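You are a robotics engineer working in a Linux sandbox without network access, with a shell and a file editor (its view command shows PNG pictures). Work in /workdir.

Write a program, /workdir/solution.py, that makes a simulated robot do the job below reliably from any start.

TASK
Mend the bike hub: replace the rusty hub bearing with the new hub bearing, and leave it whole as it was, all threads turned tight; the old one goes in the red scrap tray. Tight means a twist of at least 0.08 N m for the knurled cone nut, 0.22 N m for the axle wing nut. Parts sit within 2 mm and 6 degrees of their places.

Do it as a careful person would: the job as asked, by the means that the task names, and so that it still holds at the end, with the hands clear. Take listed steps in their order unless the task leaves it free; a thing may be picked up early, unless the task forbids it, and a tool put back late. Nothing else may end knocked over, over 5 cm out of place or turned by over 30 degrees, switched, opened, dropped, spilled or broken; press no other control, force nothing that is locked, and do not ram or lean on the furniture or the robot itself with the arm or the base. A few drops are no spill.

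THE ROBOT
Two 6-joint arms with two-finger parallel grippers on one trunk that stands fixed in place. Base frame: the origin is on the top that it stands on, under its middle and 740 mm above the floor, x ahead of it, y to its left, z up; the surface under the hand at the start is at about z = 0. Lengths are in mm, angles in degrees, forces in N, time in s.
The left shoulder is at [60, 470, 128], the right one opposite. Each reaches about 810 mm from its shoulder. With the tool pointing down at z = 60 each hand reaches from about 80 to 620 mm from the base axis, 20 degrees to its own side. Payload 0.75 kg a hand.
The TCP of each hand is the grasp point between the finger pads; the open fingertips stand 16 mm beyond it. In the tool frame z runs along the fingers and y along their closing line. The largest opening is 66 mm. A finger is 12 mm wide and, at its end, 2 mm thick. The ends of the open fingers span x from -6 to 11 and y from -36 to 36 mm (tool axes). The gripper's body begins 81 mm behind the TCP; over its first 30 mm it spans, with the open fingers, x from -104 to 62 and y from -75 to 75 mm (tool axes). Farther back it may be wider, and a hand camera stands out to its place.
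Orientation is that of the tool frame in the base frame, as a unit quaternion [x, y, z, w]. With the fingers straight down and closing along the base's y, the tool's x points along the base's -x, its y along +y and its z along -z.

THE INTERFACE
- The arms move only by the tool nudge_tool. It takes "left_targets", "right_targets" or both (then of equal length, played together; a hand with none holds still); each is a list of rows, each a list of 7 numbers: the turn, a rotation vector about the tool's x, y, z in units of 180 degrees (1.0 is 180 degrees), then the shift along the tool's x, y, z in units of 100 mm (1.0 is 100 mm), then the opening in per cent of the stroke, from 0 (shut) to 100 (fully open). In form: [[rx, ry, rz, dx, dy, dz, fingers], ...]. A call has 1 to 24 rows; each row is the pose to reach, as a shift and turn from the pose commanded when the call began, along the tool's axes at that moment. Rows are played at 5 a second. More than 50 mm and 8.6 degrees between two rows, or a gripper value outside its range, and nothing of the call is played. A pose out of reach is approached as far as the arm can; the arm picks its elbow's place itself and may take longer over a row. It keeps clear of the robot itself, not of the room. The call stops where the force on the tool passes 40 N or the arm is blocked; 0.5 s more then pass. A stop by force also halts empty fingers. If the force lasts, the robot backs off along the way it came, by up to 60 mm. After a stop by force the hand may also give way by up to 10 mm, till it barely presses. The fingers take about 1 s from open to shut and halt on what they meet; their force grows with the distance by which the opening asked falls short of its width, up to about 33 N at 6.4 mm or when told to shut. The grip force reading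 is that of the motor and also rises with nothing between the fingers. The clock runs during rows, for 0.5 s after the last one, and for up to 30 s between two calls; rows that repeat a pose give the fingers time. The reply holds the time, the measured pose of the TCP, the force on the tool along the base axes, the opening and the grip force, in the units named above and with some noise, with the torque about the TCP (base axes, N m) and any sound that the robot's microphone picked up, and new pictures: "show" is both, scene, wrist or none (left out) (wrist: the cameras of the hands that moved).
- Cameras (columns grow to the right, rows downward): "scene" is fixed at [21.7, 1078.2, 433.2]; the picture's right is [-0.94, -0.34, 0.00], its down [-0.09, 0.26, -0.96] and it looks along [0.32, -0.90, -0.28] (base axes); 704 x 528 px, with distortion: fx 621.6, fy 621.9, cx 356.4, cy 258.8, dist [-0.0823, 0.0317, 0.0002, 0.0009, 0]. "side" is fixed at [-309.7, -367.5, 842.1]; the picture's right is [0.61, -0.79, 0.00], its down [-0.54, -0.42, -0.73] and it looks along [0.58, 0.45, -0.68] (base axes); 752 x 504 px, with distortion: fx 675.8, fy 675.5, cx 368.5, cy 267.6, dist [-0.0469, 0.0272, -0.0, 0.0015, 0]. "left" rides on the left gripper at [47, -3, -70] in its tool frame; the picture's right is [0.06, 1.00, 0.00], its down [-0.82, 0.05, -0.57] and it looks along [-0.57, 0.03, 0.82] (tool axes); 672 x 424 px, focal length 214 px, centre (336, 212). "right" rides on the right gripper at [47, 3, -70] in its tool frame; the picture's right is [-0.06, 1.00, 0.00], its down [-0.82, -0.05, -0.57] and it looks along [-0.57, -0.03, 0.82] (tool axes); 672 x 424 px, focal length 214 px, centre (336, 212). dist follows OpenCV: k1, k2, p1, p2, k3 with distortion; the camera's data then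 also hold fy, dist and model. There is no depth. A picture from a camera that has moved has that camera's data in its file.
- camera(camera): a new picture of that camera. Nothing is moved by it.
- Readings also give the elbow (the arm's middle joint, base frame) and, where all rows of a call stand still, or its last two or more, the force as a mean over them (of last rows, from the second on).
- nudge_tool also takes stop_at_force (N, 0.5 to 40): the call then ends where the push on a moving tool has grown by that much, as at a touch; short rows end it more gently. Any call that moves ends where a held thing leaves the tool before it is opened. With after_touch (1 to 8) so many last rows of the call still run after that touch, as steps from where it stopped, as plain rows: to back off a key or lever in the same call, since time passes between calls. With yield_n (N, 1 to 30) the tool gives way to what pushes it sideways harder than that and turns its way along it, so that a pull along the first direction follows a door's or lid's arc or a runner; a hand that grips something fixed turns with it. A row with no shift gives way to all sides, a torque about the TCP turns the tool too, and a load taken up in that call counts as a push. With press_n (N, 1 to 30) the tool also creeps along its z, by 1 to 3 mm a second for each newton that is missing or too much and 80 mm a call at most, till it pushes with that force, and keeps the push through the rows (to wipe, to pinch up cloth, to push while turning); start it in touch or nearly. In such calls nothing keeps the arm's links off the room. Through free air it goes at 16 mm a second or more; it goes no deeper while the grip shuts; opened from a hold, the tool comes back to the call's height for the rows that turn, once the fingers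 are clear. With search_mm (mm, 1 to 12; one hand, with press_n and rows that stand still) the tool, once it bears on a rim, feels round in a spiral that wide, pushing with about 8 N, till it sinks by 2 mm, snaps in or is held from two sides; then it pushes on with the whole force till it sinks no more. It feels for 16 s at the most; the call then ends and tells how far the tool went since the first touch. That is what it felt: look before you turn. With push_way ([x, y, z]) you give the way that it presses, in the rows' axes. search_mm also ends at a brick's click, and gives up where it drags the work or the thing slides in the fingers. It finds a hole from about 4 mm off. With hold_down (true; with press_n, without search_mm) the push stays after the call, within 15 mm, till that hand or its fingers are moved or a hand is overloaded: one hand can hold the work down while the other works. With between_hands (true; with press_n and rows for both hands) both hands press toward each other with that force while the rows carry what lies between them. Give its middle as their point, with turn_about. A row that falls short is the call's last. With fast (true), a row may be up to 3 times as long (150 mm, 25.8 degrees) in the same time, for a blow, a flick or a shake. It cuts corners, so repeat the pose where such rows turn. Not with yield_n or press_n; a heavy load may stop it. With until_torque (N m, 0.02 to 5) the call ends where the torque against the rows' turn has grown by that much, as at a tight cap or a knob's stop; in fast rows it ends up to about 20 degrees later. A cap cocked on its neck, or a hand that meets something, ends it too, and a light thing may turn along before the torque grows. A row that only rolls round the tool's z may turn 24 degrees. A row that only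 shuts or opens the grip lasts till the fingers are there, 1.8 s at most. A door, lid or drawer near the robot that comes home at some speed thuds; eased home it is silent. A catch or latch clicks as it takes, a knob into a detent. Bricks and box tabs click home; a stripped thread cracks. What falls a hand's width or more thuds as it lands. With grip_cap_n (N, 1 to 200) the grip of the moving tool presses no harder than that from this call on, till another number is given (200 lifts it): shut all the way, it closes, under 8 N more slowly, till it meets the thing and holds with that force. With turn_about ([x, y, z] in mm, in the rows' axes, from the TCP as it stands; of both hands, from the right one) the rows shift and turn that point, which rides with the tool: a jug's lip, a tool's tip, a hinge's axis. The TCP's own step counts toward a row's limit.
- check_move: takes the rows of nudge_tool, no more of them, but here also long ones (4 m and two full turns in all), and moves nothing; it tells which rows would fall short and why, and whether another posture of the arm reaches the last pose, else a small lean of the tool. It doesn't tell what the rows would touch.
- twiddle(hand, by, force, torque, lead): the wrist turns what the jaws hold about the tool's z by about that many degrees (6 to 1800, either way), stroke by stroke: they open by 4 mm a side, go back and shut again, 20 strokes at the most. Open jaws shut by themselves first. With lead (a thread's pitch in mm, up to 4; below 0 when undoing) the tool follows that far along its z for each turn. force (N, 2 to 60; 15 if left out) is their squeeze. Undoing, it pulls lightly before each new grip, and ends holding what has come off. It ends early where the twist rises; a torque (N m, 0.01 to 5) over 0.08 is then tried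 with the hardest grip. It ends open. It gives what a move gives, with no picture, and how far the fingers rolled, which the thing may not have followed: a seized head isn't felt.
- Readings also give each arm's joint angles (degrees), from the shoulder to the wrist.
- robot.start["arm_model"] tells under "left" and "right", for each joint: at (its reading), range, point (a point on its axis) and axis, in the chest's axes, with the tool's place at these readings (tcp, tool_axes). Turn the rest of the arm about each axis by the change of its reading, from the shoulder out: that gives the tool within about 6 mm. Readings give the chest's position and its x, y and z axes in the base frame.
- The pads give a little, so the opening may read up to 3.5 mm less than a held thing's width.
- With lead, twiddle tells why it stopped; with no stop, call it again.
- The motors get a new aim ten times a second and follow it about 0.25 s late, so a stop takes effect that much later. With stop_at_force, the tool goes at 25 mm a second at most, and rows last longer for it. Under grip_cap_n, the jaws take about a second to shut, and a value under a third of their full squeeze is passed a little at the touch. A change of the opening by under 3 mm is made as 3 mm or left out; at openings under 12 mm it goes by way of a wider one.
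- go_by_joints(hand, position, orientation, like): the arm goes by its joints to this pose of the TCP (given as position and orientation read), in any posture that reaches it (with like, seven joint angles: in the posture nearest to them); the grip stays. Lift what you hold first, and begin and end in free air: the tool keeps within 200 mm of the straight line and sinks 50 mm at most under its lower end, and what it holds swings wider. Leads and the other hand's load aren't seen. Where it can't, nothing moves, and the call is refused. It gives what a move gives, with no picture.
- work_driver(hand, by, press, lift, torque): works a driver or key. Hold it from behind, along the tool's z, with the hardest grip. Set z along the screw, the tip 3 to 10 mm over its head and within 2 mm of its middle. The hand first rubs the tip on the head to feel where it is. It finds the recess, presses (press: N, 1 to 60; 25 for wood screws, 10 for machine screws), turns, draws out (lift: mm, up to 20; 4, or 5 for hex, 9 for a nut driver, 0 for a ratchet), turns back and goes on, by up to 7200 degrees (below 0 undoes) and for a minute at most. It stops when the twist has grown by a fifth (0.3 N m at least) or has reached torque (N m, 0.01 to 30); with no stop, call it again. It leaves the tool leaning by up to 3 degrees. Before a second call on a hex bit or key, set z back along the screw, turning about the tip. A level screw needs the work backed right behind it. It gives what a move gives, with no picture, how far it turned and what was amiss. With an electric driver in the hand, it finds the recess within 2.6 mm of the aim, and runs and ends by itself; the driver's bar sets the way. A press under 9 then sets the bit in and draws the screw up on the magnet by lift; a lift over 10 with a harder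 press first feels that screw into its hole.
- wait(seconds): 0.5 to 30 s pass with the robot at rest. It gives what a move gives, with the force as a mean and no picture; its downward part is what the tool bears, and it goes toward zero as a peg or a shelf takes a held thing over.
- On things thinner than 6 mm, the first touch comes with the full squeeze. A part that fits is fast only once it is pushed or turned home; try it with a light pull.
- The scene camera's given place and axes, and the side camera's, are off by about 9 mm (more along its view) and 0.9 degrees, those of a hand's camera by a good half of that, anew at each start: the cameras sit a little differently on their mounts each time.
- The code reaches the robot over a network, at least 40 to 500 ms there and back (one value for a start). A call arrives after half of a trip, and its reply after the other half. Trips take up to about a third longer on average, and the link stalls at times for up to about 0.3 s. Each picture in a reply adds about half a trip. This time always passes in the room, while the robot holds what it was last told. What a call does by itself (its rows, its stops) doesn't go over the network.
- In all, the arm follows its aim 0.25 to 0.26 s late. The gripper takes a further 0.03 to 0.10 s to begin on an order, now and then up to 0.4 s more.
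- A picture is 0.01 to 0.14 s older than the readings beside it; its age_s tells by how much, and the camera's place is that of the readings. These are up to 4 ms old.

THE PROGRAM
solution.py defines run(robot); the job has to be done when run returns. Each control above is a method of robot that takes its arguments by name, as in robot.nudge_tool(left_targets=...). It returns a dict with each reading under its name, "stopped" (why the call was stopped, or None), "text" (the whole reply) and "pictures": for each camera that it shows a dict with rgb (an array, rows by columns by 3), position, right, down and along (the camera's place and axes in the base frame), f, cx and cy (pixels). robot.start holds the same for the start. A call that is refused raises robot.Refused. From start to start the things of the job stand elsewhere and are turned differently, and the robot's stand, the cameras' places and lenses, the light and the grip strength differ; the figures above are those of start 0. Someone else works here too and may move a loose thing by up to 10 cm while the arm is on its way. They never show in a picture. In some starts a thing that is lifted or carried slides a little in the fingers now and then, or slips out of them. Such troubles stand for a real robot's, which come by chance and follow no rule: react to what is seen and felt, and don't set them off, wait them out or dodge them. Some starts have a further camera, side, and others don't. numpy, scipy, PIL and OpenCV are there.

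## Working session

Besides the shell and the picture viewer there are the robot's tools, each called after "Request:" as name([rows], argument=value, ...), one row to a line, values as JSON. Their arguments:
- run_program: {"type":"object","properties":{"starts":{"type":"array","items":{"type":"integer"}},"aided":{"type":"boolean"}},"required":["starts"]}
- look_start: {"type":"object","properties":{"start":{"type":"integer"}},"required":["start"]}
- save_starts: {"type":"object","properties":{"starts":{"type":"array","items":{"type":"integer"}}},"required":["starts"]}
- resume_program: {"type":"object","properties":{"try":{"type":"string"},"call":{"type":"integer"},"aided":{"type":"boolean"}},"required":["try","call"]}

Start 0 reads:
t: 0.0
left_position: [305.0, 179.1, 324.8]
left_orientation: [0.002, 1.0, 0.005, -0.004]
left_wrist_force: [0.3, 0.5, 0.8]
left_moment: [0.04, 0.0, 0.05]
left_finger_gap: 66.0
left_gripper_force: 0.1
left_joint angles: [49.9, 8.6, 0.0, 60.1, 0.1, 112.1, 49.6]
left_elbow: [126.9, 390.9, 416.2]
right_position: [276.2, -83.9, 324.5]
right_orientation: [-0.002, 1.0, -0.007, -0.004]
right_wrist_force: [0.9, 0.5, -1.1]
right_moment: [-0.02, 0.05, 0.0]
right_finger_gap: 66.0
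right_gripper_force: 0.0
right_joint angles: [60.8, 27.1, 0.0, 31.6, 0.0, 122.2, 60.5]
right_elbow: [152.1, -304.9, 368.1]
chest position: [0.1, 0.1, 128.0]
chest axes: [[1.0, -0.0002, 0.0], [0.0002, 1.0, 0.0], [0.0, 0.0, 1.0]]
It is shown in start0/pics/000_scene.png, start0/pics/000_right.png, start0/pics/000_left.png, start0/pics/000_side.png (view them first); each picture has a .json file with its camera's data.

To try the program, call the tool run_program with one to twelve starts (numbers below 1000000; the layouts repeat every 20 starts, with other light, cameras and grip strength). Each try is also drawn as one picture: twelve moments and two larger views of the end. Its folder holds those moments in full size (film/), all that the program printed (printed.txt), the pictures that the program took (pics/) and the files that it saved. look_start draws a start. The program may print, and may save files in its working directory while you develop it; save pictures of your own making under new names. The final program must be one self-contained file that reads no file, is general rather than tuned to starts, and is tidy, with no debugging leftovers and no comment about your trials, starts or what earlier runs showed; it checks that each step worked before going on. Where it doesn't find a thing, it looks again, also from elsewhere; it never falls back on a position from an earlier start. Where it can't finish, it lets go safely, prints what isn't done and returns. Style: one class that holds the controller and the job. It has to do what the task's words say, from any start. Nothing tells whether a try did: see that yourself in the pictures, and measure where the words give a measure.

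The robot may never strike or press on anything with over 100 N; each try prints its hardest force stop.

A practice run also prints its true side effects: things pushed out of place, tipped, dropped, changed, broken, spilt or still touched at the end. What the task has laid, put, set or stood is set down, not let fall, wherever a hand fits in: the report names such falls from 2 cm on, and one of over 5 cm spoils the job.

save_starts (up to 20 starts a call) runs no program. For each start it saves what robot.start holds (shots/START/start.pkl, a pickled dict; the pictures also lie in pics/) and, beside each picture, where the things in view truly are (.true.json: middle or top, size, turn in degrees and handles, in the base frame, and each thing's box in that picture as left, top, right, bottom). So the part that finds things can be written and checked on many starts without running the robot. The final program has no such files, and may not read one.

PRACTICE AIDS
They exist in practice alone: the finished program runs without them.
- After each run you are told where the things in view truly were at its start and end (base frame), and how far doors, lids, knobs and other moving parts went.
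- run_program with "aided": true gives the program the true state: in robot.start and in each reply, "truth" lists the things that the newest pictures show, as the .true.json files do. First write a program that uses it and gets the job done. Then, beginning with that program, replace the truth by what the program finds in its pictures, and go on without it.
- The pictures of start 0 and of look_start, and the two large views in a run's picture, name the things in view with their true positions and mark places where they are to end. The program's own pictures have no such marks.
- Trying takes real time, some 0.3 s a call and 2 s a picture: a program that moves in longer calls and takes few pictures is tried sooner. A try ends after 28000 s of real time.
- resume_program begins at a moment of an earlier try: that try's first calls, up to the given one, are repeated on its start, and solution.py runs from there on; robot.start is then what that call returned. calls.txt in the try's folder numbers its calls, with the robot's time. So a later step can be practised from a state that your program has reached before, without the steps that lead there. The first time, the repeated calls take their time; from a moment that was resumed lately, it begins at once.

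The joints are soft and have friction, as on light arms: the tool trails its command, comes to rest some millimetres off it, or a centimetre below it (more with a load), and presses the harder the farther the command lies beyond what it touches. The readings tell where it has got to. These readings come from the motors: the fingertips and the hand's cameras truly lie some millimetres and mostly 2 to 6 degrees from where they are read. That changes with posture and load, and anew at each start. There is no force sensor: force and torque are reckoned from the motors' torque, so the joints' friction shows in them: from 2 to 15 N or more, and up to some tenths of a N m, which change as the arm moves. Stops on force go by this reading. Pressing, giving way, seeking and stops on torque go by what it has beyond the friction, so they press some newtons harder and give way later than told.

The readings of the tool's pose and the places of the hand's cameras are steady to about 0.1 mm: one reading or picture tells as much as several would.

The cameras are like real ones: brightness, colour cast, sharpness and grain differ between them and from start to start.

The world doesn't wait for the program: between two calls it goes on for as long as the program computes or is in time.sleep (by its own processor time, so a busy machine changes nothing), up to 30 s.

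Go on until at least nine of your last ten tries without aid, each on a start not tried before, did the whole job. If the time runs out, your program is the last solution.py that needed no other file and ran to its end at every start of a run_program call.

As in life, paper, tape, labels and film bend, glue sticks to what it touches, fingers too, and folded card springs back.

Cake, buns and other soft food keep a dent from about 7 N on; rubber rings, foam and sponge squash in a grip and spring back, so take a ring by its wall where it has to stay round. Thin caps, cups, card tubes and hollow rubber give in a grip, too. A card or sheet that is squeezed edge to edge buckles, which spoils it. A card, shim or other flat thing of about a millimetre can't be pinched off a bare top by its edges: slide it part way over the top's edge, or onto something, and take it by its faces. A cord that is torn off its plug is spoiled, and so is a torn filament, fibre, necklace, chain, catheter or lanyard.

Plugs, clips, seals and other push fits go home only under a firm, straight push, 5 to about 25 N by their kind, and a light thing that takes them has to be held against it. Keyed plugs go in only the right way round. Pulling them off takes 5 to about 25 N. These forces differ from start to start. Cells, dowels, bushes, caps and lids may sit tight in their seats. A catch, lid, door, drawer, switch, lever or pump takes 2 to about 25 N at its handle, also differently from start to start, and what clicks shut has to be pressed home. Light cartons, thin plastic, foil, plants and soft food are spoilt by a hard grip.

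```bash
cd /workdir; ls -laR . | head -50; nproc; free -g; python3 -V; for f in start0/pics/*.json; do echo $f; cat $f; echo; done
```

```text
.:
total 16
drwxr-xr-x  4 agent agent 4096 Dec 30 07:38 .
drwxr-xr-x 22 root  root  4096 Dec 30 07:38 ..
drwxr-xr-x  2 agent agent 4096 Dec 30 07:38 pics
drwxr-xr-x  3 agent agent 4096 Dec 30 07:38 start0

./pics:
total 8
drwxr-xr-x 2 agent agent 4096 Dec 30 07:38 .
drwxr-xr-x 4 agent agent 4096 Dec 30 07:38 ..

./start0:
total 12
drwxr-xr-x 3 agent agent 4096 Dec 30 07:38 .
drwxr-xr-x 4 agent agent 4096 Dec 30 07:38 ..
drwxr-xr-x 2 agent agent 4096 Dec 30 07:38 pics

./start0/pics:
total 1864
drwxr-xr-x 2 agent agent   4096 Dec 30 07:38 .
drwxr-xr-x 3 agent agent   4096 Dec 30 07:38 ..
-rw-r--r-- 1 agent agent    194 Jan  1  1970 000_left.json
-rw-r--r-- 1 agent agent 411954 Jan  1  1970 000_left.png
-rw-r--r-- 1 agent agent    196 Jan  1  1970 000_right.json
-rw-r--r-- 1 agent agent 347177 Jan  1  1970 000_right.png
-rw-r--r-- 1 agent agent    273 Jan  1  1970 000_scene.json
-rw-r--r-- 1 agent agent 593027 Jan  1  1970 000_scene.png
-rw-r--r-- 1 agent agent    272 Jan  1  1970 000_side.json
-rw-r--r-- 1 agent agent 525549 Jan  1  1970 000_side.png
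2
               total        used        free      shared  buff/cache   available
Mem:               3           0           3           0           0           3
Swap:              0           0           0
Python 3.13.15
start0/pics/000_left.json
{"position": [259.3, 175.9, 395.2], "right": [-0.0556, 0.9984, 0.0091], "down": [0.8217, 0.0406, 0.5686], "along": [0.5672, 0.039, -0.8226], "f": 214.0, "cx": 336.0, "cy": 212.0, "age_s": 0.031}
start0/pics/000_right.json
{"position": [228.3, -79.6, 394.5], "right": [0.056, 0.9984, -0.0156], "down": [0.8204, -0.0371, 0.5705], "along": [0.5691, -0.0448, -0.8212], "f": 214.0, "cx": 336.0, "cy": 212.0, "age_s": 0.019}
start0/pics/000_scene.json
{"position": [21.7, 1078.2, 433.2], "right": [-0.9414, -0.3372, 0.0], "down": [-0.0936, 0.2613, -0.9607], "along": [0.3239, -0.9044, -0.2776], "f": 621.6, "cx": 356.4, "cy": 258.8, "fy": 621.9, "dist": [-0.0823, 0.0317, 0.0002, 0.0009, 0], "model": "radial", "age_s": 0.06}
start0/pics/000_side.json
{"position": [-309.7, -367.5, 842.1], "right": [0.6147, -0.7888, 0.0], "down": [-0.5351, -0.417, -0.7347], "along": [0.5795, 0.4516, -0.6784], "f": 675.8, "cx": 368.5, "cy": 267.6, "fy": 675.5, "dist": [-0.0469, 0.0272, -0.0, 0.0015, 0], "model": "radial", "age_s": 0.059}
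```

View /workdir/start0/pics/000_scene.png

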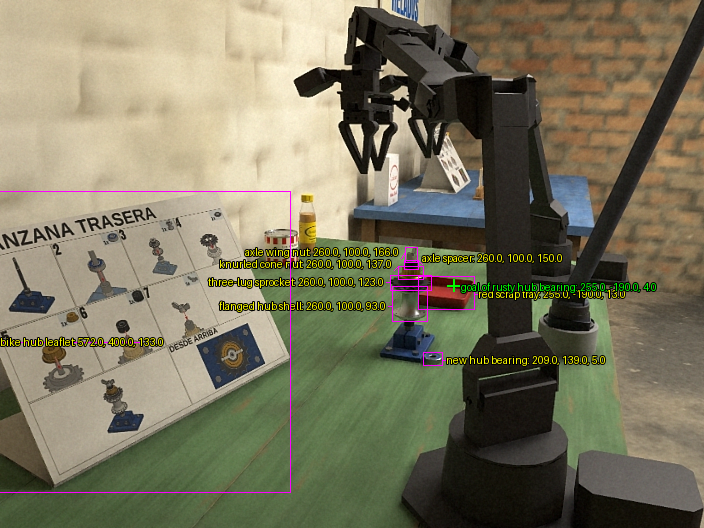

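View /workdir/start0/pics/000_right.png

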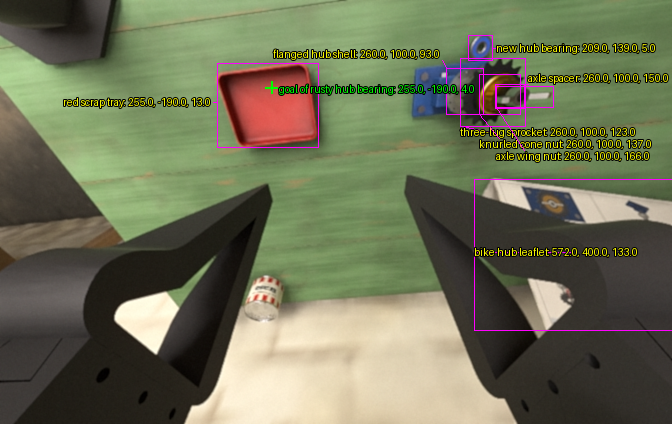

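View /workdir/start0/pics/000_left.png

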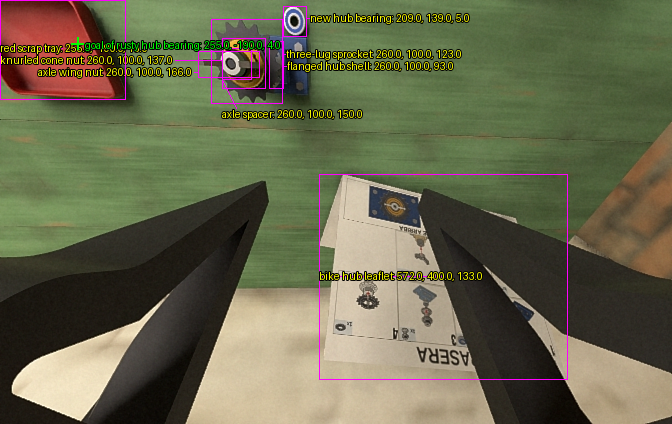

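View /workdir/start0/pics/000_side.png

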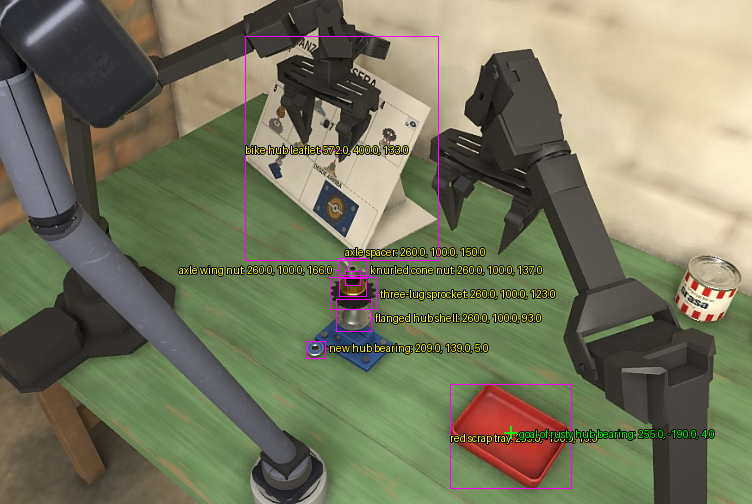

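Request:
save_starts(starts=[0,1,2,3,4,5,6,7,8,9,10,11,12,13,14,15,16,17,18,19])

```text
shots/0: start.pkl, pics/000_scene.true.json, pics/000_right.true.json, pics/000_left.true.json, pics/000_side.true.json
shots/1: start.pkl, pics/000_scene.true.json, pics/000_right.true.json, pics/000_left.true.json, pics/000_side.true.json
shots/2: start.pkl, pics/000_scene.true.json, pics/000_right.true.json, pics/000_left.true.json, pics/000_side.true.json
shots/3: start.pkl, pics/000_scene.true.json, pics/000_right.true.json, pics/000_left.true.json, pics/000_side.true.json
shots/4: start.pkl, pics/000_scene.true.json, pics/000_right.true.json, pics/000_left.true.json, pics/000_side.true.json
shots/5: start.pkl, pics/000_scene.true.json, pics/000_right.true.json, pics/000_left.true.json, pics/000_side.true.json
shots/6: start.pkl, pics/000_scene.true.json, pics/000_right.true.json, pics/000_left.true.json, pics/000_side.true.json
shots/7: start.pkl, pics/000_scene.true.json, pics/000_right.true.json, pics/000_left.true.json, pics/000_side.true.json
shots/8: start.pkl, pics/000_scene.true.json, pics/000_right.true.json, pics/000_left.true.json, pics/000_side.true.json
shots/9: start.pkl, pics/000_scene.true.json, pics/000_right.true.json, pics/000_left.true.json, pics/000_side.true.json
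shots/10: start.pkl, pics/000_scene.true.json, pics/000_right.true.json, pics/000_left.true.json, pics/000_side.true.json
shots/11: start.pkl, pics/000_scene.true.json, pics/000_right.true.json, pics/000_left.true.json, pics/000_side.true.json
shots/12: start.pkl, pics/000_scene.true.json, pics/000_right.true.json, pics/000_left.true.json, pics/000_side.true.json
shots/13: start.pkl, pics/000_scene.true.json, pics/000_right.true.json, pics/000_left.true.json, pics/000_side.true.json
shots/14: start.pkl, pics/000_scene.true.json, pics/000_right.true.json, pics/000_left.true.json, pics/000_side.true.json
shots/15: start.pkl, pics/000_scene.true.json, pics/000_right.true.json, pics/000_left.true.json, pics/000_side.true.json
shots/16: start.pkl, pics/000_scene.true.json, pics/000_right.true.json, pics/000_left.true.json, pics/000_side.true.json
shots/17: start.pkl, pics/000_scene.true.json, pics/000_right.true.json, pics/000_left.true.json, pics/000_side.true.json
shots/18: start.pkl, pics/000_scene.true.json, pics/000_right.true.json, pics/000_left.true.json, pics/000_side.true.json
shots/19: start.pkl, pics/000_scene.true.json, pics/000_right.true.json, pics/000_left.true.json, pics/000_side.true.json
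```

```bash
cd /workdir; ls -R shots/0 shots/1; cat shots/0/pics/000_scene.true.json; echo; cat shots/0/pics/000_left.true.json; python3 -c "
import pickle, numpy as np
s=pickle.load(open('shots/0/start.pkl','rb'))
for k,v in s.items():
    if k=='pictures':
        for c,p in v.items(): print(c,{a:(b if a!='rgb' else b.shape) for a,b in p.items()})
    else: print(k,repr(v))
"; pip list 2>/dev/null
```

```text
shots/0:
pics
start.pkl

shots/0/pics:
000_left.json
000_left.png
000_left.true.json
000_right.json
000_right.png
000_right.true.json
000_scene.json
000_scene.png
000_scene.true.json
000_side.json
000_side.png
000_side.true.json

shots/1:
pics
start.pkl

shots/1/pics:
000_left.json
000_left.png
000_left.true.json
000_right.json
000_right.png
000_right.true.json
000_scene.json
000_scene.png
000_scene.true.json
000_side.json
000_side.png
000_side.true.json
{"time_s": 0.0, "things": [{"name": "new hub bearing", "centre": [209.0, 139.0, 5.0], "size": [29.0, 29.0, 9.0], "yaw": 115.0, "tilt": 0, "foot_top_z": [0.0, 9.0], "box": [423, 352, 442, 365]}, {"name": "flanged hub shell", "centre": [260.0, 100.0, 93.0], "size": [54.0, 54.0, 72.0], "yaw": -90.0, "tilt": 0, "foot_top_z": [57.0, 129.0], "box": [392, 286, 427, 321]}, {"name": "three-lug sprocket", "centre": [260.0, 100.0, 123.0], "size": [69.0, 69.0, 12.0], "yaw": -90.0, "tilt": 0, "foot_top_z": [117.0, 129.0], "box": [390, 275, 431, 290]}, {"name": "axle spacer", "centre": [260.0, 100.0, 150.0], "size": [21.0, 21.0, 12.0], "yaw": -90.0, "tilt": 0, "foot_top_z": [144.0, 156.0], "box": [404, 260, 418, 269]}, {"name": "knurled cone nut", "centre": [260.0, 100.0, 137.0], "size": [39.0, 39.0, 15.0], "yaw": -90.0, "tilt": 0, "foot_top_z": [129.0, 144.0], "box": [398, 266, 423, 279]}, {"name": "axle wing nut", "centre":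 [260.0, 100.0, 166.0], "size": [46.0, 17.0, 19.0], "yaw": -90.0, "tilt": 0, "foot_top_z": [156.0, 175.0], "box": [405, 247, 417, 262]}, {"name": "scrap", "top": [255.0, -190.0, 4.0], "size": [134.0, 104.0], "yaw": -90.0}, {"name": "red scrap tray", "centre": [255.0, -190.0, 13.0], "size": [140.0, 110.0, 25.0], "yaw": -90.0, "tilt": 0, "foot_top_z": [0.0, 25.0], "box": [418, 276, 474, 309]}, {"name": "bike hub leaflet", "centre": [572.0, 400.0, 133.0], "size": [420.0, 193.0, 265.0], "yaw": -104.0, "tilt": 0, "foot_top_z": [0.0, 265.0], "box": [-11, 191, 290, 492]}]}
{"time_s": 0.0, "things": [{"name": "new hub bearing", "centre": [209.0, 139.0, 5.0], "size": [29.0, 29.0, 9.0], "yaw": 115.0, "tilt": 0, "foot_top_z": [0.0, 9.0], "box": [283, 6, 306, 36]}, {"name": "flanged hub shell", "centre": [260.0, 100.0, 93.0], "size": [54.0, 54.0, 72.0], "yaw": -90.0, "tilt": 0, "foot_top_z": [57.0, 129.0], "box": [269, 41, 283, 88]}, {"name": "three-lug sprocket", "centre": [260.0, 100.0, 123.0], "size": [69.0, 69.0, 12.0], "yaw": -90.0, "tilt": 0, "foot_top_z": [117.0, 129.0], "box": [211, 19, 282, 103]}, {"name": "axle spacer", "centre": [260.0, 100.0, 150.0], "size": [21.0, 21.0, 12.0], "yaw": -90.0, "tilt": 0, "foot_top_z": [144.0, 156.0], "box": [222, 48, 251, 79]}, {"name": "knurled cone nut", "centre": [260.0, 100.0, 137.0], "size": [39.0, 39.0, 15.0], "yaw": -90.0, "tilt": 0, "foot_top_z": [129.0, 144.0], "box": [222, 38, 265, 88]}, {"name": "axle wing nut", "centre": [260.0, 100.0, 166.0], "size": [46.0, 17.0, 19.0], "yaw": -90.0, "tilt": 0, "foot_top_z": [156.0, 175.0], "box": [198, 51, 259, 77]}, {"name": "scrap", "top": [255.0, -190.0, 4.0], "size": [134.0, 104.0], "yaw": -90.0}, {"name": "red scrap tray", "centre": [255.0, -190.0, 13.0], "size": [140.0, 110.0, 25.0], "yaw":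 -90.0, "tilt": 0, "foot_top_z": [0.0, 25.0], "box": [0, 0, 125, 99]}, {"name": "bike hub leaflet", "centre": [572.0, 400.0, 133.0], "size": [420.0, 193.0, 265.0], "yaw": -104.0, "tilt": 0, "foot_top_z": [0.0, 265.0], "box": [319, 174, 567, 379]}]}stopped None
text 't: 0.0\nleft_position: [305.0, 179.1, 324.8]\nleft_orientation: [0.002, 1.0, 0.005, -0.004]\nleft_wrist_force: [0.3, 0.5, 0.8]\nleft_moment: [0.04, 0.0, 0.05]\nleft_finger_gap: 66.0\nleft_gripper_force: 0.1\nleft_joint angles: [49.9, 8.6, 0.0, 60.1, 0.1, 112.1, 49.6]\nleft_elbow: [126.9, 390.9, 416.2]\nright_position: [276.2, -83.9, 324.5]\nright_orientation: [-0.002, 1.0, -0.007, -0.004]\nright_wrist_force: [0.9, 0.5, -1.1]\nright_moment: [-0.02, 0.05, 0.0]\nright_finger_gap: 66.0\nright_gripper_force: 0.0\nright_joint angles: [60.8, 27.1, 0.0, 31.6, 0.0, 122.2, 60.5]\nright_elbow: [152.1, -304.9, 368.1]\nchest position: [0.1, 0.1, 128.0]\nchest axes: [[1.0, -0.0002, 0.0], [0.0002, 1.0, 0.0], [0.0, 0.0, 1.0]]'
t 0.0
left_position [305.0, 179.1, 324.8]
left_orientation [0.002, 1.0, 0.005, -0.004]
left_wrist_force [0.3, 0.5, 0.8]
left_moment [0.04, 0.0, 0.05]
left_finger_gap 66.0
left_gripper_force 0.1
left_joint angles [49.9, 8.6, 0.0, 60.1, 0.1, 112.1, 49.6]
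left_elbow [126.9, 390.9, 416.2]
right_position [276.2, -83.9, 324.5]
right_orientation [-0.002, 1.0, -0.007, -0.004]
right_wrist_force [0.9, 0.5, -1.1]
right_moment [-0.02, 0.05, 0.0]
right_finger_gap 66.0
right_gripper_force 0.0
right_joint angles [60.8, 27.1, 0.0, 31.6, 0.0, 122.2, 60.5]
right_elbow [152.1, -304.9, 368.1]
chest position [0.1, 0.1, 128.0]
chest axes [[1.0, -0.0002, 0.0], [0.0002, 1.0, 0.0], [0.0, 0.0, 1.0]]
scene {'position': array([  21.7, 1078.2,  433.2]), 'right': array([-0.9414, -0.3372,  0.    ]), 'down': array([-0.0936,  0.2613, -0.9607]), 'along': array([ 0.3239, -0.9044, -0.2776]), 'f': 621.6, 'cx': 356.4, 'cy': 258.8, 'fy': 621.9, 'dist': array([-0.0823,  0.0317,  0.0002,  0.0009,  0.    ]), 'model': 'radial', 'age_s': 0.06, 'rgb': (528, 704, 3)}
right {'position': array([228.3, -79.6, 394.5]), 'right': array([ 0.056 ,  0.9984, -0.0156]), 'down': array([ 0.8204, -0.0371,  0.5705]), 'along': array([ 0.5691, -0.0448, -0.8212]), 'f': 214.0, 'cx': 336.0, 'cy': 212.0, 'age_s': 0.019, 'rgb': (424, 672, 3)}
left {'position': array([259.3, 175.9, 395.2]), 'right': array([-0.0556,  0.9984,  0.0091]), 'down': array([0.8217, 0.0406, 0.5686]), 'along': array([ 0.5672,  0.039 , -0.8226]), 'f': 214.0, 'cx': 336.0, 'cy': 212.0, 'age_s': 0.031, 'rgb': (424, 672, 3)}
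side {'position': array([-309.7, -367.5,  842.1]), 'right': array([ 0.6147, -0.7888,  0.    ]), 'down': array([-0.5351, -0.417 , -0.7347]), 'along': array([ 0.5795,  0.4516, -0.6784]), 'f': 675.8, 'cx': 368.5, 'cy': 267.6, 'fy': 675.5, 'dist': array([-0.0469,  0.0272, -0.    ,  0.0015,  0.    ]), 'model': 'radial', 'age_s': 0.059, 'rgb': (504, 752, 3)}
arm_model {'left': {'at': [49.86, 8.56, 0.01, 60.14, 0.06, 112.1, 49.64], 'range': [[-175.0, 175.0], [-104.0, 70.0], [0.0, 0.0], [2.0, 178.0], [-175.0, 175.0], [-105.0, 126.0], [-175.0, 175.0]], 'point': [[60.0, 470.0, -48.0], [60.0, 470.0, 0.0], [60.0, 470.0, 0.0], [126.7, 390.8, 287.8], [246.9, 248.4, 360.5], [306.9, 177.2, 396.8], [305.9, 178.2, 292.1]], 'axis': [[0.0, 0.0, -1.0], [0.7645, 0.6446, 0.0], [0.0, 0.0, 0.0], [0.7645, 0.6446, 0.0], [-0.6006, 0.7123, -0.3633], [0.7647, 0.6443, -0.001], [0.0098, -0.0101, 0.9999]], 'slides': [False, False, False, False, False, False, False], 'tcp': [305.0, 179.2, 197.1], 'tool_axes': [[-1.0, 0.0034, 0.009], [0.0035, 0.9999, 0.01], [-0.009, 0.0101, -0.9999]]}, 'right': {'at': [60.77, 27.05, 0.0, 31.62, 0.01, 122.22, 60.48], 'range': [[-175.0, 175.0], [-104.0, 70.0], [0.0, 0.0], [2.0, 178.0], [-175.0, 175.0], [-105.0, 126.0], [-175.0, 175.0]], 'point': [[60.0, -470.0, -48.0], [60.0, -470.0, 0.0], [60.0, -470.0, 0.0], [152.5, -304.7, 240.1], [236.0, -155.6, 344.1], [277.7, -81.0, 396.1], [276.9, -82.4, 291.4]], 'axis': [[0.0, 0.0, 1.0], [-0.8726, 0.4884, 0.0], [0.0, 0.0, 0.0], [-0.8726, 0.4884, 0.0], [0.4171, 0.7454, 0.52], [-0.8727, 0.4882, 0.0002], [-0.0078, -0.0135, -0.9999]], 'slides': [False, False, False, False, False, False, False], 'tcp': [276.2, -83.7, 196.4], 'tool_axes': [[-1.0, -0.0043, 0.0071], [-0.0044, 0.9999, -0.0135], [-0.007, -0.0135, -0.9999]]}}
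```

```bash
cd /workdir; python3 -c "
import json,pickle
for i in range(20):
    seen={}
    for c in ['scene','left','right','side']:
        try: d=json.load(open(f'shots/{i}/pics/000_{c}.true.json'))
        except: continue
        for t in d['things']: seen[t['name']]=t
    s=pickle.load(open(f'shots/{i}/start.pkl','rb'))
    print('---',i,s['left_position'],s['right_position'],s['chest position'], s['scene']['position'] if 'scene' in s else None)
    for n,t in seen.items():
        if n=='scrap': continue
        print('   ',n,t.get('centre'),t['size'],t['yaw'],t.get('foot_top_z'))
"; python3 -c "import numpy,scipy,cv2,PIL;print(numpy.__version__,scipy.__version__,cv2.__version__,PIL.__version__)"; python3 -c "import matplotlib" ; python3 -c "import torch"; python3 -c "import sklearn"; which gcc g++ cc
```

```text
--- 0 [305.0, 179.1, 324.8] [276.2, -83.9, 324.5] [0.1, 0.1, 128.0] None
    new hub bearing [209.0, 139.0, 5.0] [29.0, 29.0, 9.0] 115.0 [0.0, 9.0]
    flanged hub shell [260.0, 100.0, 93.0] [54.0, 54.0, 72.0] -90.0 [57.0, 129.0]
    three-lug sprocket [260.0, 100.0, 123.0] [69.0, 69.0, 12.0] -90.0 [117.0, 129.0]
    axle spacer [260.0, 100.0, 150.0] [21.0, 21.0, 12.0] -90.0 [144.0, 156.0]
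    knurled cone nut [260.0, 100.0, 137.0] [39.0, 39.0, 15.0] -90.0 [129.0, 144.0]
    axle wing nut [260.0, 100.0, 166.0] [46.0, 17.0, 19.0] -90.0 [156.0, 175.0]
    red scrap tray [255.0, -190.0, 13.0] [140.0, 110.0, 25.0] -90.0 [0.0, 25.0]
    bike hub leaflet [572.0, 400.0, 133.0] [420.0, 193.0, 265.0] -104.0 [0.0, 265.0]
--- 1 [298.6, 354.4, 326.3] [300.9, -469.5, 325.4] [-0.2, -0.1, 128.0] None
    new hub bearing [220.0, 123.0, 5.0] [29.0, 29.0, 9.0] -85.0 [0.0, 9.0]
    flanged hub shell [160.0, 150.0, 93.0] [54.0, 54.0, 72.0] -90.0 [57.0, 129.0]
    three-lug sprocket [160.0, 150.0, 123.0] [69.0, 69.0, 12.0] -90.0 [117.0, 129.0]
    axle spacer [160.0, 150.0, 150.0] [21.0, 21.0, 12.0] -90.0 [144.0, 156.0]
    knurled cone nut [160.0, 150.0, 137.0] [39.0, 39.0, 15.0] -90.0 [129.0, 144.0]
    axle wing nut [160.0, 150.0, 166.0] [46.0, 17.0, 19.0] -90.0 [156.0, 175.0]
    bike hub leaflet [341.0, 518.0, 133.0] [420.0, 193.0, 265.0] -97.0 [0.0, 265.0]
    chain oil bottle [580.0, -390.0, 80.0] [46.0, 46.0, 160.0] -106.0 [0.0, 160.0]
--- 2 [300.6, 470.1, 324.9] [317.6, -485.8, 326.0] [-0.1, -0.0, 128.1] None
    new hub bearing [96.0, -90.0, 5.0] [29.0, 29.0, 9.0] 58.0 [0.0, 9.0]
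    flanged hub shell [110.0, 50.0, 93.0] [54.0, 54.0, 72.0] -90.0 [57.0, 129.0]
    three-lug sprocket [110.0, 50.0, 123.0] [69.0, 69.0, 12.0] -90.0 [117.0, 129.0]
    axle spacer [110.0, 50.0, 150.0] [21.0, 21.0, 12.0] -90.0 [144.0, 156.0]
    knurled cone nut [110.0, 50.0, 137.0] [39.0, 39.0, 15.0] -90.0 [129.0, 144.0]
    axle wing nut [110.0, 50.0, 166.0] [46.0, 17.0, 19.0] -90.0 [156.0, 175.0]
    bike hub leaflet [366.0, 323.0, 133.0] [420.0, 193.0, 265.0] -107.0 [0.0, 265.0]
    chain oil bottle [530.0, -490.0, 80.0] [46.0, 46.0, 160.0] -106.0 [0.0, 160.0]
    axle grease tin [550.0, -370.0, 40.0] [84.0, 84.0, 80.0] -107.0 [0.0, 80.0]
--- 3 [303.5, 180.8, 324.8] [300.6, -470.2, 324.8] [-0.1, 0.0, 128.0] None
    new hub bearing [65.0, 60.0, 5.0] [29.0, 29.0, 9.0] 47.0 [0.0, 9.0]
    flanged hub shell [160.0, 100.0, 93.0] [54.0, 54.0, 72.0] -90.0 [57.0, 129.0]
    three-lug sprocket [160.0, 100.0, 123.0] [69.0, 69.0, 12.0] -90.0 [117.0, 129.0]
    axle spacer [160.0, 100.0, 150.0] [21.0, 21.0, 12.0] -90.0 [144.0, 156.0]
    knurled cone nut [160.0, 100.0, 137.0] [39.0, 39.0, 15.0] -90.0 [129.0, 144.0]
    axle wing nut [160.0, 100.0, 166.0] [46.0, 17.0, 19.0] -90.0 [156.0, 175.0]
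    bike hub leaflet [320.0, 463.0, 133.0] [420.0, 193.0, 265.0] -98.0 [0.0, 265.0]
    chain oil bottle [580.0, -440.0, 80.0] [46.0, 46.0, 160.0] -106.0 [0.0, 160.0]
    axle grease tin [600.0, -320.0, 40.0] [84.0, 84.0, 80.0] -107.0 [0.0, 80.0]
    red scrap tray [155.0, -190.0, 13.0] [140.0, 110.0, 25.0] -90.0 [0.0, 25.0]
--- 4 [300.0, 186.8, 325.8] [300.5, -469.9, 325.4] [-0.1, -0.4, 128.0] None
    new hub bearing [256.0, 60.0, 5.0] [29.0, 29.0, 9.0] -172.0 [0.0, 9.0]
    flanged hub shell [210.0, 150.0, 93.0] [54.0, 54.0, 72.0] -90.0 [57.0, 129.0]
    three-lug sprocket [210.0, 150.0, 123.0] [69.0, 69.0, 12.0] -90.0 [117.0, 129.0]
    axle spacer [210.0, 150.0, 150.0] [21.0, 21.0, 12.0] -90.0 [144.0, 156.0]
    knurled cone nut [210.0, 150.0, 137.0] [39.0, 39.0, 15.0] -90.0 [129.0, 144.0]
    axle wing nut [210.0, 150.0, 166.0] [46.0, 17.0, 19.0] -90.0 [156.0, 175.0]
    bike hub leaflet [453.0, 358.0, 133.0] [420.0, 193.0, 265.0] -88.0 [0.0, 265.0]
    chain oil bottle [630.0, -390.0, 80.0] [46.0, 46.0, 160.0] -106.0 [0.0, 160.0]
--- 5 [321.3, 355.9, 326.0] [300.7, -469.8, 325.1] [0.0, 0.0, 128.0] None
    new hub bearing [176.0, 149.0, 5.0] [29.0, 29.0, 9.0] -136.0 [0.0, 9.0]
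    flanged hub shell [260.0, 200.0, 93.0] [54.0, 54.0, 72.0] -90.0 [57.0, 129.0]
    three-lug sprocket [260.0, 200.0, 123.0] [69.0, 69.0, 12.0] -90.0 [117.0, 129.0]
    axle spacer [260.0, 200.0, 150.0] [21.0, 21.0, 12.0] -90.0 [144.0, 156.0]
    knurled cone nut [260.0, 200.0, 137.0] [39.0, 39.0, 15.0] -90.0 [129.0, 144.0]
    axle wing nut [260.0, 200.0, 166.0] [46.0, 17.0, 19.0] -90.0 [156.0, 175.0]
    bike hub leaflet [560.0, 450.0, 133.0] [420.0, 193.0, 265.0] -90.0 [0.0, 265.0]
--- 6 [269.3, 104.3, 324.4] [255.9, -134.4, 324.6] [0.0, 0.0, 128.0] None
    new hub bearing [333.0, -95.0, 5.0] [29.0, 29.0, 9.0] 159.0 [0.0, 9.0]
    flanged hub shell [210.0, 50.0, 93.0] [54.0, 54.0, 72.0] -90.0 [57.0, 129.0]
    three-lug sprocket [210.0, 50.0, 123.0] [69.0, 69.0, 12.0] -90.0 [117.0, 129.0]
    axle spacer [210.0, 50.0, 150.0] [21.0, 21.0, 12.0] -90.0 [144.0, 156.0]
    knurled cone nut [210.0, 50.0, 137.0] [39.0, 39.0, 15.0] -90.0 [129.0, 144.0]
    axle wing nut [210.0, 50.0, 166.0] [46.0, 17.0, 19.0] -90.0 [156.0, 175.0]
    bike hub leaflet [442.0, 224.0, 133.0] [420.0, 193.0, 265.0] -100.0 [0.0, 265.0]
    red scrap tray [143.0, -97.0, 13.0] [140.0, 110.0, 25.0] -84.0 [0.0, 25.0]
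--- 7 [273.5, 225.5, 354.5] [300.7, -470.0, 325.0] [0.0, 0.0, 128.1] None
    new hub bearing [268.0, 112.0, 5.0] [29.0, 29.0, 9.0] -43.0 [0.0, 9.0]
    flanged hub shell [210.0, 150.0, 93.0] [54.0, 54.0, 72.0] -90.0 [57.0, 129.0]
    three-lug sprocket [210.0, 150.0, 123.0] [69.0, 69.0, 12.0] -90.0 [117.0, 129.0]
    axle spacer [210.0, 150.0, 150.0] [21.0, 21.0, 12.0] -90.0 [144.0, 156.0]
    knurled cone nut [210.0, 150.0, 137.0] [39.0, 39.0, 15.0] -90.0 [129.0, 144.0]
    axle wing nut [210.0, 150.0, 166.0] [46.0, 17.0, 19.0] -90.0 [156.0, 175.0]
    chain oil bottle [630.0, -390.0, 80.0] [46.0, 46.0, 160.0] -106.0 [0.0, 160.0]
    bike hub leaflet [366.0, 538.0, 133.0] [420.0, 193.0, 265.0] -100.0 [0.0, 265.0]
--- 8 [280.1, 216.4, 325.2] [300.9, -470.0, 325.4] [-0.1, 0.1, 127.9] None
    new hub bearing [173.0, 15.0, 5.0] [29.0, 29.0, 9.0] 57.0 [0.0, 9.0]
    flanged hub shell [210.0, 150.0, 93.0] [54.0, 54.0, 72.0] -90.0 [57.0, 129.0]
    three-lug sprocket [210.0, 150.0, 123.0] [69.0, 69.0, 12.0] -90.0 [117.0, 129.0]
    axle spacer [210.0, 150.0, 150.0] [21.0, 21.0, 12.0] -90.0 [144.0, 156.0]
    knurled cone nut [210.0, 150.0, 137.0] [39.0, 39.0, 15.0] -90.0 [129.0, 144.0]
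    axle wing nut [210.0, 150.0, 166.0] [46.0, 17.0, 19.0] -90.0 [156.0, 175.0]
    bike hub leaflet [419.0, 511.0, 133.0] [420.0, 193.0, 265.0] -98.0 [0.0, 265.0]
    chain oil bottle [630.0, -390.0, 80.0] [46.0, 46.0, 160.0] -106.0 [0.0, 160.0]
--- 9 [282.1, 213.6, 325.1] [300.5, -470.4, 325.1] [0.1, -0.0, 128.2] None
    new hub bearing [109.0, 130.0, 5.0] [29.0, 29.0, 9.0] 117.0 [0.0, 9.0]
    flanged hub shell [160.0, 100.0, 93.0] [54.0, 54.0, 72.0] -90.0 [57.0, 129.0]
    three-lug sprocket [160.0, 100.0, 123.0] [69.0, 69.0, 12.0] -90.0 [117.0, 129.0]
    axle spacer [160.0, 100.0, 150.0] [21.0, 21.0, 12.0] -90.0 [144.0, 156.0]
    knurled cone nut [160.0, 100.0, 137.0] [39.0, 39.0, 15.0] -90.0 [129.0, 144.0]
    axle wing nut [160.0, 100.0, 166.0] [46.0, 17.0, 19.0] -90.0 [156.0, 175.0]
    bike hub leaflet [422.0, 381.0, 133.0] [420.0, 193.0, 265.0] -104.0 [0.0, 265.0]
    chain oil bottle [580.0, -440.0, 80.0] [46.0, 46.0, 160.0] -106.0 [0.0, 160.0]
    axle grease tin [600.0, -320.0, 40.0] [84.0, 84.0, 80.0] -107.0 [0.0, 80.0]
    red scrap tray [155.0, -190.0, 13.0] [140.0, 110.0, 25.0] -90.0 [0.0, 25.0]
--- 10 [272.7, 225.5, 325.6] [300.6, -469.9, 324.7] [-0.0, 0.1, 128.0] None
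    new hub bearing [368.0, 67.0, 5.0] [29.0, 29.0, 9.0] 130.0 [0.0, 9.0]
    flanged hub shell [260.0, 150.0, 93.0] [54.0, 54.0, 72.0] -90.0 [57.0, 129.0]
    three-lug sprocket [260.0, 150.0, 123.0] [69.0, 69.0, 12.0] -90.0 [117.0, 129.0]
    axle spacer [260.0, 150.0, 150.0] [21.0, 21.0, 12.0] -90.0 [144.0, 156.0]
    knurled cone nut [260.0, 150.0, 137.0] [39.0, 39.0, 15.0] -90.0 [129.0, 144.0]
    axle wing nut [260.0, 150.0, 166.0] [46.0, 17.0, 19.0] -90.0 [156.0, 175.0]
    bike hub leaflet [449.0, 519.0, 133.0] [420.0, 193.0, 265.0] -89.0 [0.0, 265.0]
--- 11 [355.7, 404.9, 325.9] [300.8, -470.2, 325.0] [-0.0, 0.1, 127.9] None
    new hub bearing [185.0, 236.0, 5.0] [29.0, 29.0, 9.0] -177.0 [0.0, 9.0]
    flanged hub shell [160.0, 150.0, 93.0] [54.0, 54.0, 72.0] -90.0 [57.0, 129.0]
    three-lug sprocket [160.0, 150.0, 123.0] [69.0, 69.0, 12.0] -90.0 [117.0, 129.0]
    axle spacer [160.0, 150.0, 150.0] [21.0, 21.0, 12.0] -90.0 [144.0, 156.0]
    knurled cone nut [160.0, 150.0, 137.0] [39.0, 39.0, 15.0] -90.0 [129.0, 144.0]
    axle wing nut [160.0, 150.0, 166.0] [46.0, 17.0, 19.0] -90.0 [156.0, 175.0]
    bike hub leaflet [339.0, 347.0, 133.0] [420.0, 193.0, 265.0] -94.0 [0.0, 265.0]
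    chain oil bottle [580.0, -390.0, 80.0] [46.0, 46.0, 160.0] -106.0 [0.0, 160.0]
--- 12 [280.7, 215.9, 350.1] [300.6, -470.2, 325.2] [-0.2, 0.1, 128.0] None
    new hub bearing [214.0, 185.0, 5.0] [29.0, 29.0, 9.0] -45.0 [0.0, 9.0]
    flanged hub shell [260.0, 100.0, 93.0] [54.0, 54.0, 72.0] -90.0 [57.0, 129.0]
    three-lug sprocket [260.0, 100.0, 123.0] [69.0, 69.0, 12.0] -90.0 [117.0, 129.0]
    axle spacer [260.0, 100.0, 150.0] [21.0, 21.0, 12.0] -90.0 [144.0, 156.0]
    knurled cone nut [260.0, 100.0, 137.0] [39.0, 39.0, 15.0] -90.0 [129.0, 144.0]
    axle wing nut [260.0, 100.0, 166.0] [46.0, 17.0, 19.0] -90.0 [156.0, 175.0]
    bike hub leaflet [508.0, 402.0, 133.0] [420.0, 193.0, 265.0] -94.0 [0.0, 265.0]
    red scrap tray [255.0, -190.0, 13.0] [140.0, 110.0, 25.0] -90.0 [0.0, 25.0]
--- 13 [272.7, 226.5, 325.5] [300.6, -470.2, 325.0] [-0.2, 0.1, 127.9] None
    new hub bearing [195.0, 68.0, 5.0] [29.0, 29.0, 9.0] 75.0 [0.0, 9.0]
    flanged hub shell [210.0, 150.0, 93.0] [54.0, 54.0, 72.0] -90.0 [57.0, 129.0]
    three-lug sprocket [210.0, 150.0, 123.0] [69.0, 69.0, 12.0] -90.0 [117.0, 129.0]
    axle spacer [210.0, 150.0, 150.0] [21.0, 21.0, 12.0] -90.0 [144.0, 156.0]
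    knurled cone nut [210.0, 150.0, 137.0] [39.0, 39.0, 15.0] -90.0 [129.0, 144.0]
    axle wing nut [210.0, 150.0, 166.0] [46.0, 17.0, 19.0] -90.0 [156.0, 175.0]
    bike hub leaflet [432.0, 463.0, 133.0] [420.0, 193.0, 265.0] -89.0 [0.0, 265.0]
    red scrap tray [257.0, -42.0, 13.0] [140.0, 110.0, 25.0] -172.0 [0.0, 25.0]
    chain oil bottle [630.0, -390.0, 80.0] [46.0, 46.0, 160.0] -106.0 [0.0, 160.0]
--- 14 [283.3, 212.5, 325.5] [300.6, -470.2, 325.3] [-0.0, -0.1, 127.8] None
    new hub bearing [213.0, 173.0, 5.0] [29.0, 29.0, 9.0] 135.0 [0.0, 9.0]
    flanged hub shell [260.0, 100.0, 93.0] [54.0, 54.0, 72.0] -90.0 [57.0, 129.0]
    three-lug sprocket [260.0, 100.0, 123.0] [69.0, 69.0, 12.0] -90.0 [117.0, 129.0]
    axle spacer [260.0, 100.0, 150.0] [21.0, 21.0, 12.0] -90.0 [144.0, 156.0]
    knurled cone nut [260.0, 100.0, 137.0] [39.0, 39.0, 15.0] -90.0 [129.0, 144.0]
    axle wing nut [260.0, 100.0, 166.0] [46.0, 17.0, 19.0] -90.0 [156.0, 175.0]
    bike hub leaflet [428.0, 453.0, 133.0] [420.0, 193.0, 265.0] -90.0 [0.0, 265.0]
    red scrap tray [268.0, -42.0, 13.0] [140.0, 110.0, 25.0] -39.0 [0.0, 25.0]
--- 15 [267.2, 110.1, 325.0] [267.0, -110.0, 324.6] [0.1, -0.1, 128.1] None
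    new hub bearing [140.0, 144.0, 5.0] [29.0, 29.0, 9.0] 88.0 [0.0, 9.0]
    flanged hub shell [210.0, 50.0, 93.0] [54.0, 54.0, 72.0] -90.0 [57.0, 129.0]
    three-lug sprocket [210.0, 50.0, 123.0] [69.0, 69.0, 12.0] -90.0 [117.0, 129.0]
    axle spacer [210.0, 50.0, 150.0] [21.0, 21.0, 12.0] -90.0 [144.0, 156.0]
    knurled cone nut [210.0, 50.0, 137.0] [39.0, 39.0, 15.0] -90.0 [129.0, 144.0]
    axle wing nut [210.0, 50.0, 166.0] [46.0, 17.0, 19.0] -90.0 [156.0, 175.0]
    red scrap tray [156.0, -177.0, 13.0] [140.0, 110.0, 25.0] -72.0 [0.0, 25.0]
    bike hub leaflet [483.0, 245.0, 133.0] [420.0, 193.0, 265.0] -86.0 [0.0, 265.0]
--- 16 [303.4, 343.0, 346.3] [300.6, -470.1, 324.8] [0.0, -0.1, 128.1] None
    new hub bearing [306.0, 201.0, 5.0] [29.0, 29.0, 9.0] 14.0 [0.0, 9.0]
    flanged hub shell [160.0, 200.0, 93.0] [54.0, 54.0, 72.0] -90.0 [57.0, 129.0]
    three-lug sprocket [160.0, 200.0, 123.0] [69.0, 69.0, 12.0] -90.0 [117.0, 129.0]
    axle spacer [160.0, 200.0, 150.0] [21.0, 21.0, 12.0] -90.0 [144.0, 156.0]
    knurled cone nut [160.0, 200.0, 137.0] [39.0, 39.0, 15.0] -90.0 [129.0, 144.0]
    axle wing nut [160.0, 200.0, 166.0] [46.0, 17.0, 19.0] -90.0 [156.0, 175.0]
    bike hub leaflet [461.0, 470.0, 133.0] [420.0, 193.0, 265.0] -110.0 [0.0, 265.0]
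    chain oil bottle [580.0, -340.0, 80.0] [46.0, 46.0, 160.0] -106.0 [0.0, 160.0]
--- 17 [303.1, 289.0, 325.6] [300.9, -469.9, 325.1] [-0.0, -0.1, 128.2] None
    new hub bearing [128.0, 24.0, 5.0] [29.0, 29.0, 9.0] -130.0 [0.0, 9.0]
    flanged hub shell [210.0, 200.0, 93.0] [54.0, 54.0, 72.0] -90.0 [57.0, 129.0]
    three-lug sprocket [210.0, 200.0, 123.0] [69.0, 69.0, 12.0] -90.0 [117.0, 129.0]
    axle spacer [210.0, 200.0, 150.0] [21.0, 21.0, 12.0] -90.0 [144.0, 156.0]
    knurled cone nut [210.0, 200.0, 137.0] [39.0, 39.0, 15.0] -90.0 [129.0, 144.0]
    axle wing nut [210.0, 200.0, 166.0] [46.0, 17.0, 19.0] -90.0 [156.0, 175.0]
    bike hub leaflet [472.0, 461.0, 133.0] [420.0, 193.0, 265.0] -108.0 [0.0, 265.0]
    chain oil bottle [630.0, -340.0, 80.0] [46.0, 46.0, 160.0] -106.0 [0.0, 160.0]
--- 18 [273.4, 94.6, 324.7] [258.2, -129.1, 325.1] [-0.1, -0.1, 128.1] None
    new hub bearing [334.0, -13.0, 5.0] [29.0, 29.0, 9.0] -130.0 [0.0, 9.0]
    flanged hub shell [260.0, 100.0, 93.0] [54.0, 54.0, 72.0] -90.0 [57.0, 129.0]
    three-lug sprocket [260.0, 100.0, 123.0] [69.0, 69.0, 12.0] -90.0 [117.0, 129.0]
    axle spacer [260.0, 100.0, 150.0] [21.0, 21.0, 12.0] -90.0 [144.0, 156.0]
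    knurled cone nut [260.0, 100.0, 137.0] [39.0, 39.0, 15.0] -90.0 [129.0, 144.0]
    axle wing nut [260.0, 100.0, 166.0] [46.0, 17.0, 19.0] -90.0 [156.0, 175.0]
    red scrap tray [255.0, -190.0, 13.0] [140.0, 110.0, 25.0] -90.0 [0.0, 25.0]
    bike hub leaflet [596.0, 278.0, 133.0] [420.0, 193.0, 265.0] -93.0 [0.0, 265.0]
--- 19 [281.8, 214.5, 325.4] [277.9, -78.2, 324.2] [-0.1, -0.1, 128.1] None
    new hub bearing [335.0, 85.0, 5.0] [29.0, 29.0, 9.0] 15.0 [0.0, 9.0]
    flanged hub shell [260.0, 100.0, 93.0] [54.0, 54.0, 72.0] -90.0 [57.0, 129.0]
    three-lug sprocket [260.0, 100.0, 123.0] [69.0, 69.0, 12.0] -90.0 [117.0, 129.0]
    axle spacer [260.0, 100.0, 150.0] [21.0, 21.0, 12.0] -90.0 [144.0, 156.0]
    knurled cone nut [260.0, 100.0, 137.0] [39.0, 39.0, 15.0] -90.0 [129.0, 144.0]
    axle wing nut [260.0, 100.0, 166.0] [46.0, 17.0, 19.0] -90.0 [156.0, 175.0]
    red scrap tray [277.0, -106.0, 13.0] [140.0, 110.0, 25.0] -4.0 [0.0, 25.0]
    bike hub leaflet [471.0, 358.0, 133.0] [420.0, 193.0, 265.0] -81.0 [0.0, 265.0]
2.3.5 1.16.1 4.12.0 12.3.0Traceback (most recent call last):
  File "<string>", line 1, in <module>
    import matplotlib
ModuleNotFoundError: No module named 'matplotlib'
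Traceback (most recent call last):
  File "<string>", line 1, in <module>
    import torch
ModuleNotFoundError: No module named 'torch'
Traceback (most recent call last):
  File "<string>", line 1, in <module>
    import sklearn
ModuleNotFoundError: No module named 'sklearn'
which: no gcc in (/usr/local/sbin:/usr/local/bin:/usr/sbin:/usr/bin:/sbin:/bin)
which: no g++ in (/usr/local/sbin:/usr/local/bin:/usr/sbin:/usr/bin:/sbin:/bin)
which: no cc in (/usr/local/sbin:/usr/local/bin:/usr/sbin:/usr/bin:/sbin:/bin)
```

```bash
cd /workdir; mkdir -p tmp; cat > tools.py <<'E'
import cv2, numpy as np
def sheet(paths, out, cols=3, scale=1.0, labels=None):
    ims=[cv2.imread(p) if isinstance(p,str) else p for p in paths]
    ims=[cv2.resize(i,None,fx=scale,fy=scale,interpolation=cv2.INTER_CUBIC if scale>1 else cv2.INTER_AREA) for i in ims]
    h=max(i.shape[0] for i in ims); w=max(i.shape[1] for i in ims)
    rows=(len(ims)+cols-1)//cols
    S=np.zeros((rows*h,cols*w,3),np.uint8)
    for k,i in enumerate(ims):
        r,c=divmod(k,cols); S[r*h:r*h+i.shape[0],c*w:c*w+i.shape[1]]=i
        if labels: cv2.putText(S,str(labels[k]),(c*w+4,r*h+16),0,0.5,(0,255,255),1,cv2.LINE_AA)
    cv2.imwrite(out,S)
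def crop(p,box,scale,out=None):
    i=cv2.imread(p) if isinstance(p,str) else p
    i=i[max(0,box[1]):box[3],max(0,box[0]):box[2]]
    i=cv2.resize(i,None,fx=scale,fy=scale,interpolation=cv2.INTER_CUBIC)
    if out: cv2.imwrite(out,i)
    return i
E
python3 -c "
from tools import *
sheet([f'shots/{i}/pics/000_scene.png' for i in range(20)],'tmp/a.png',5,0.55,list(range(20)))
sheet([f'shots/{i}/pics/000_left.png' for i in range(20)],'tmp/b.png',5,0.58,list(range(20)))
crop('shots/0/pics/000_scene.png',(0,180,310,500),4,'tmp/c.png')
"
```

```text
(no output)
```

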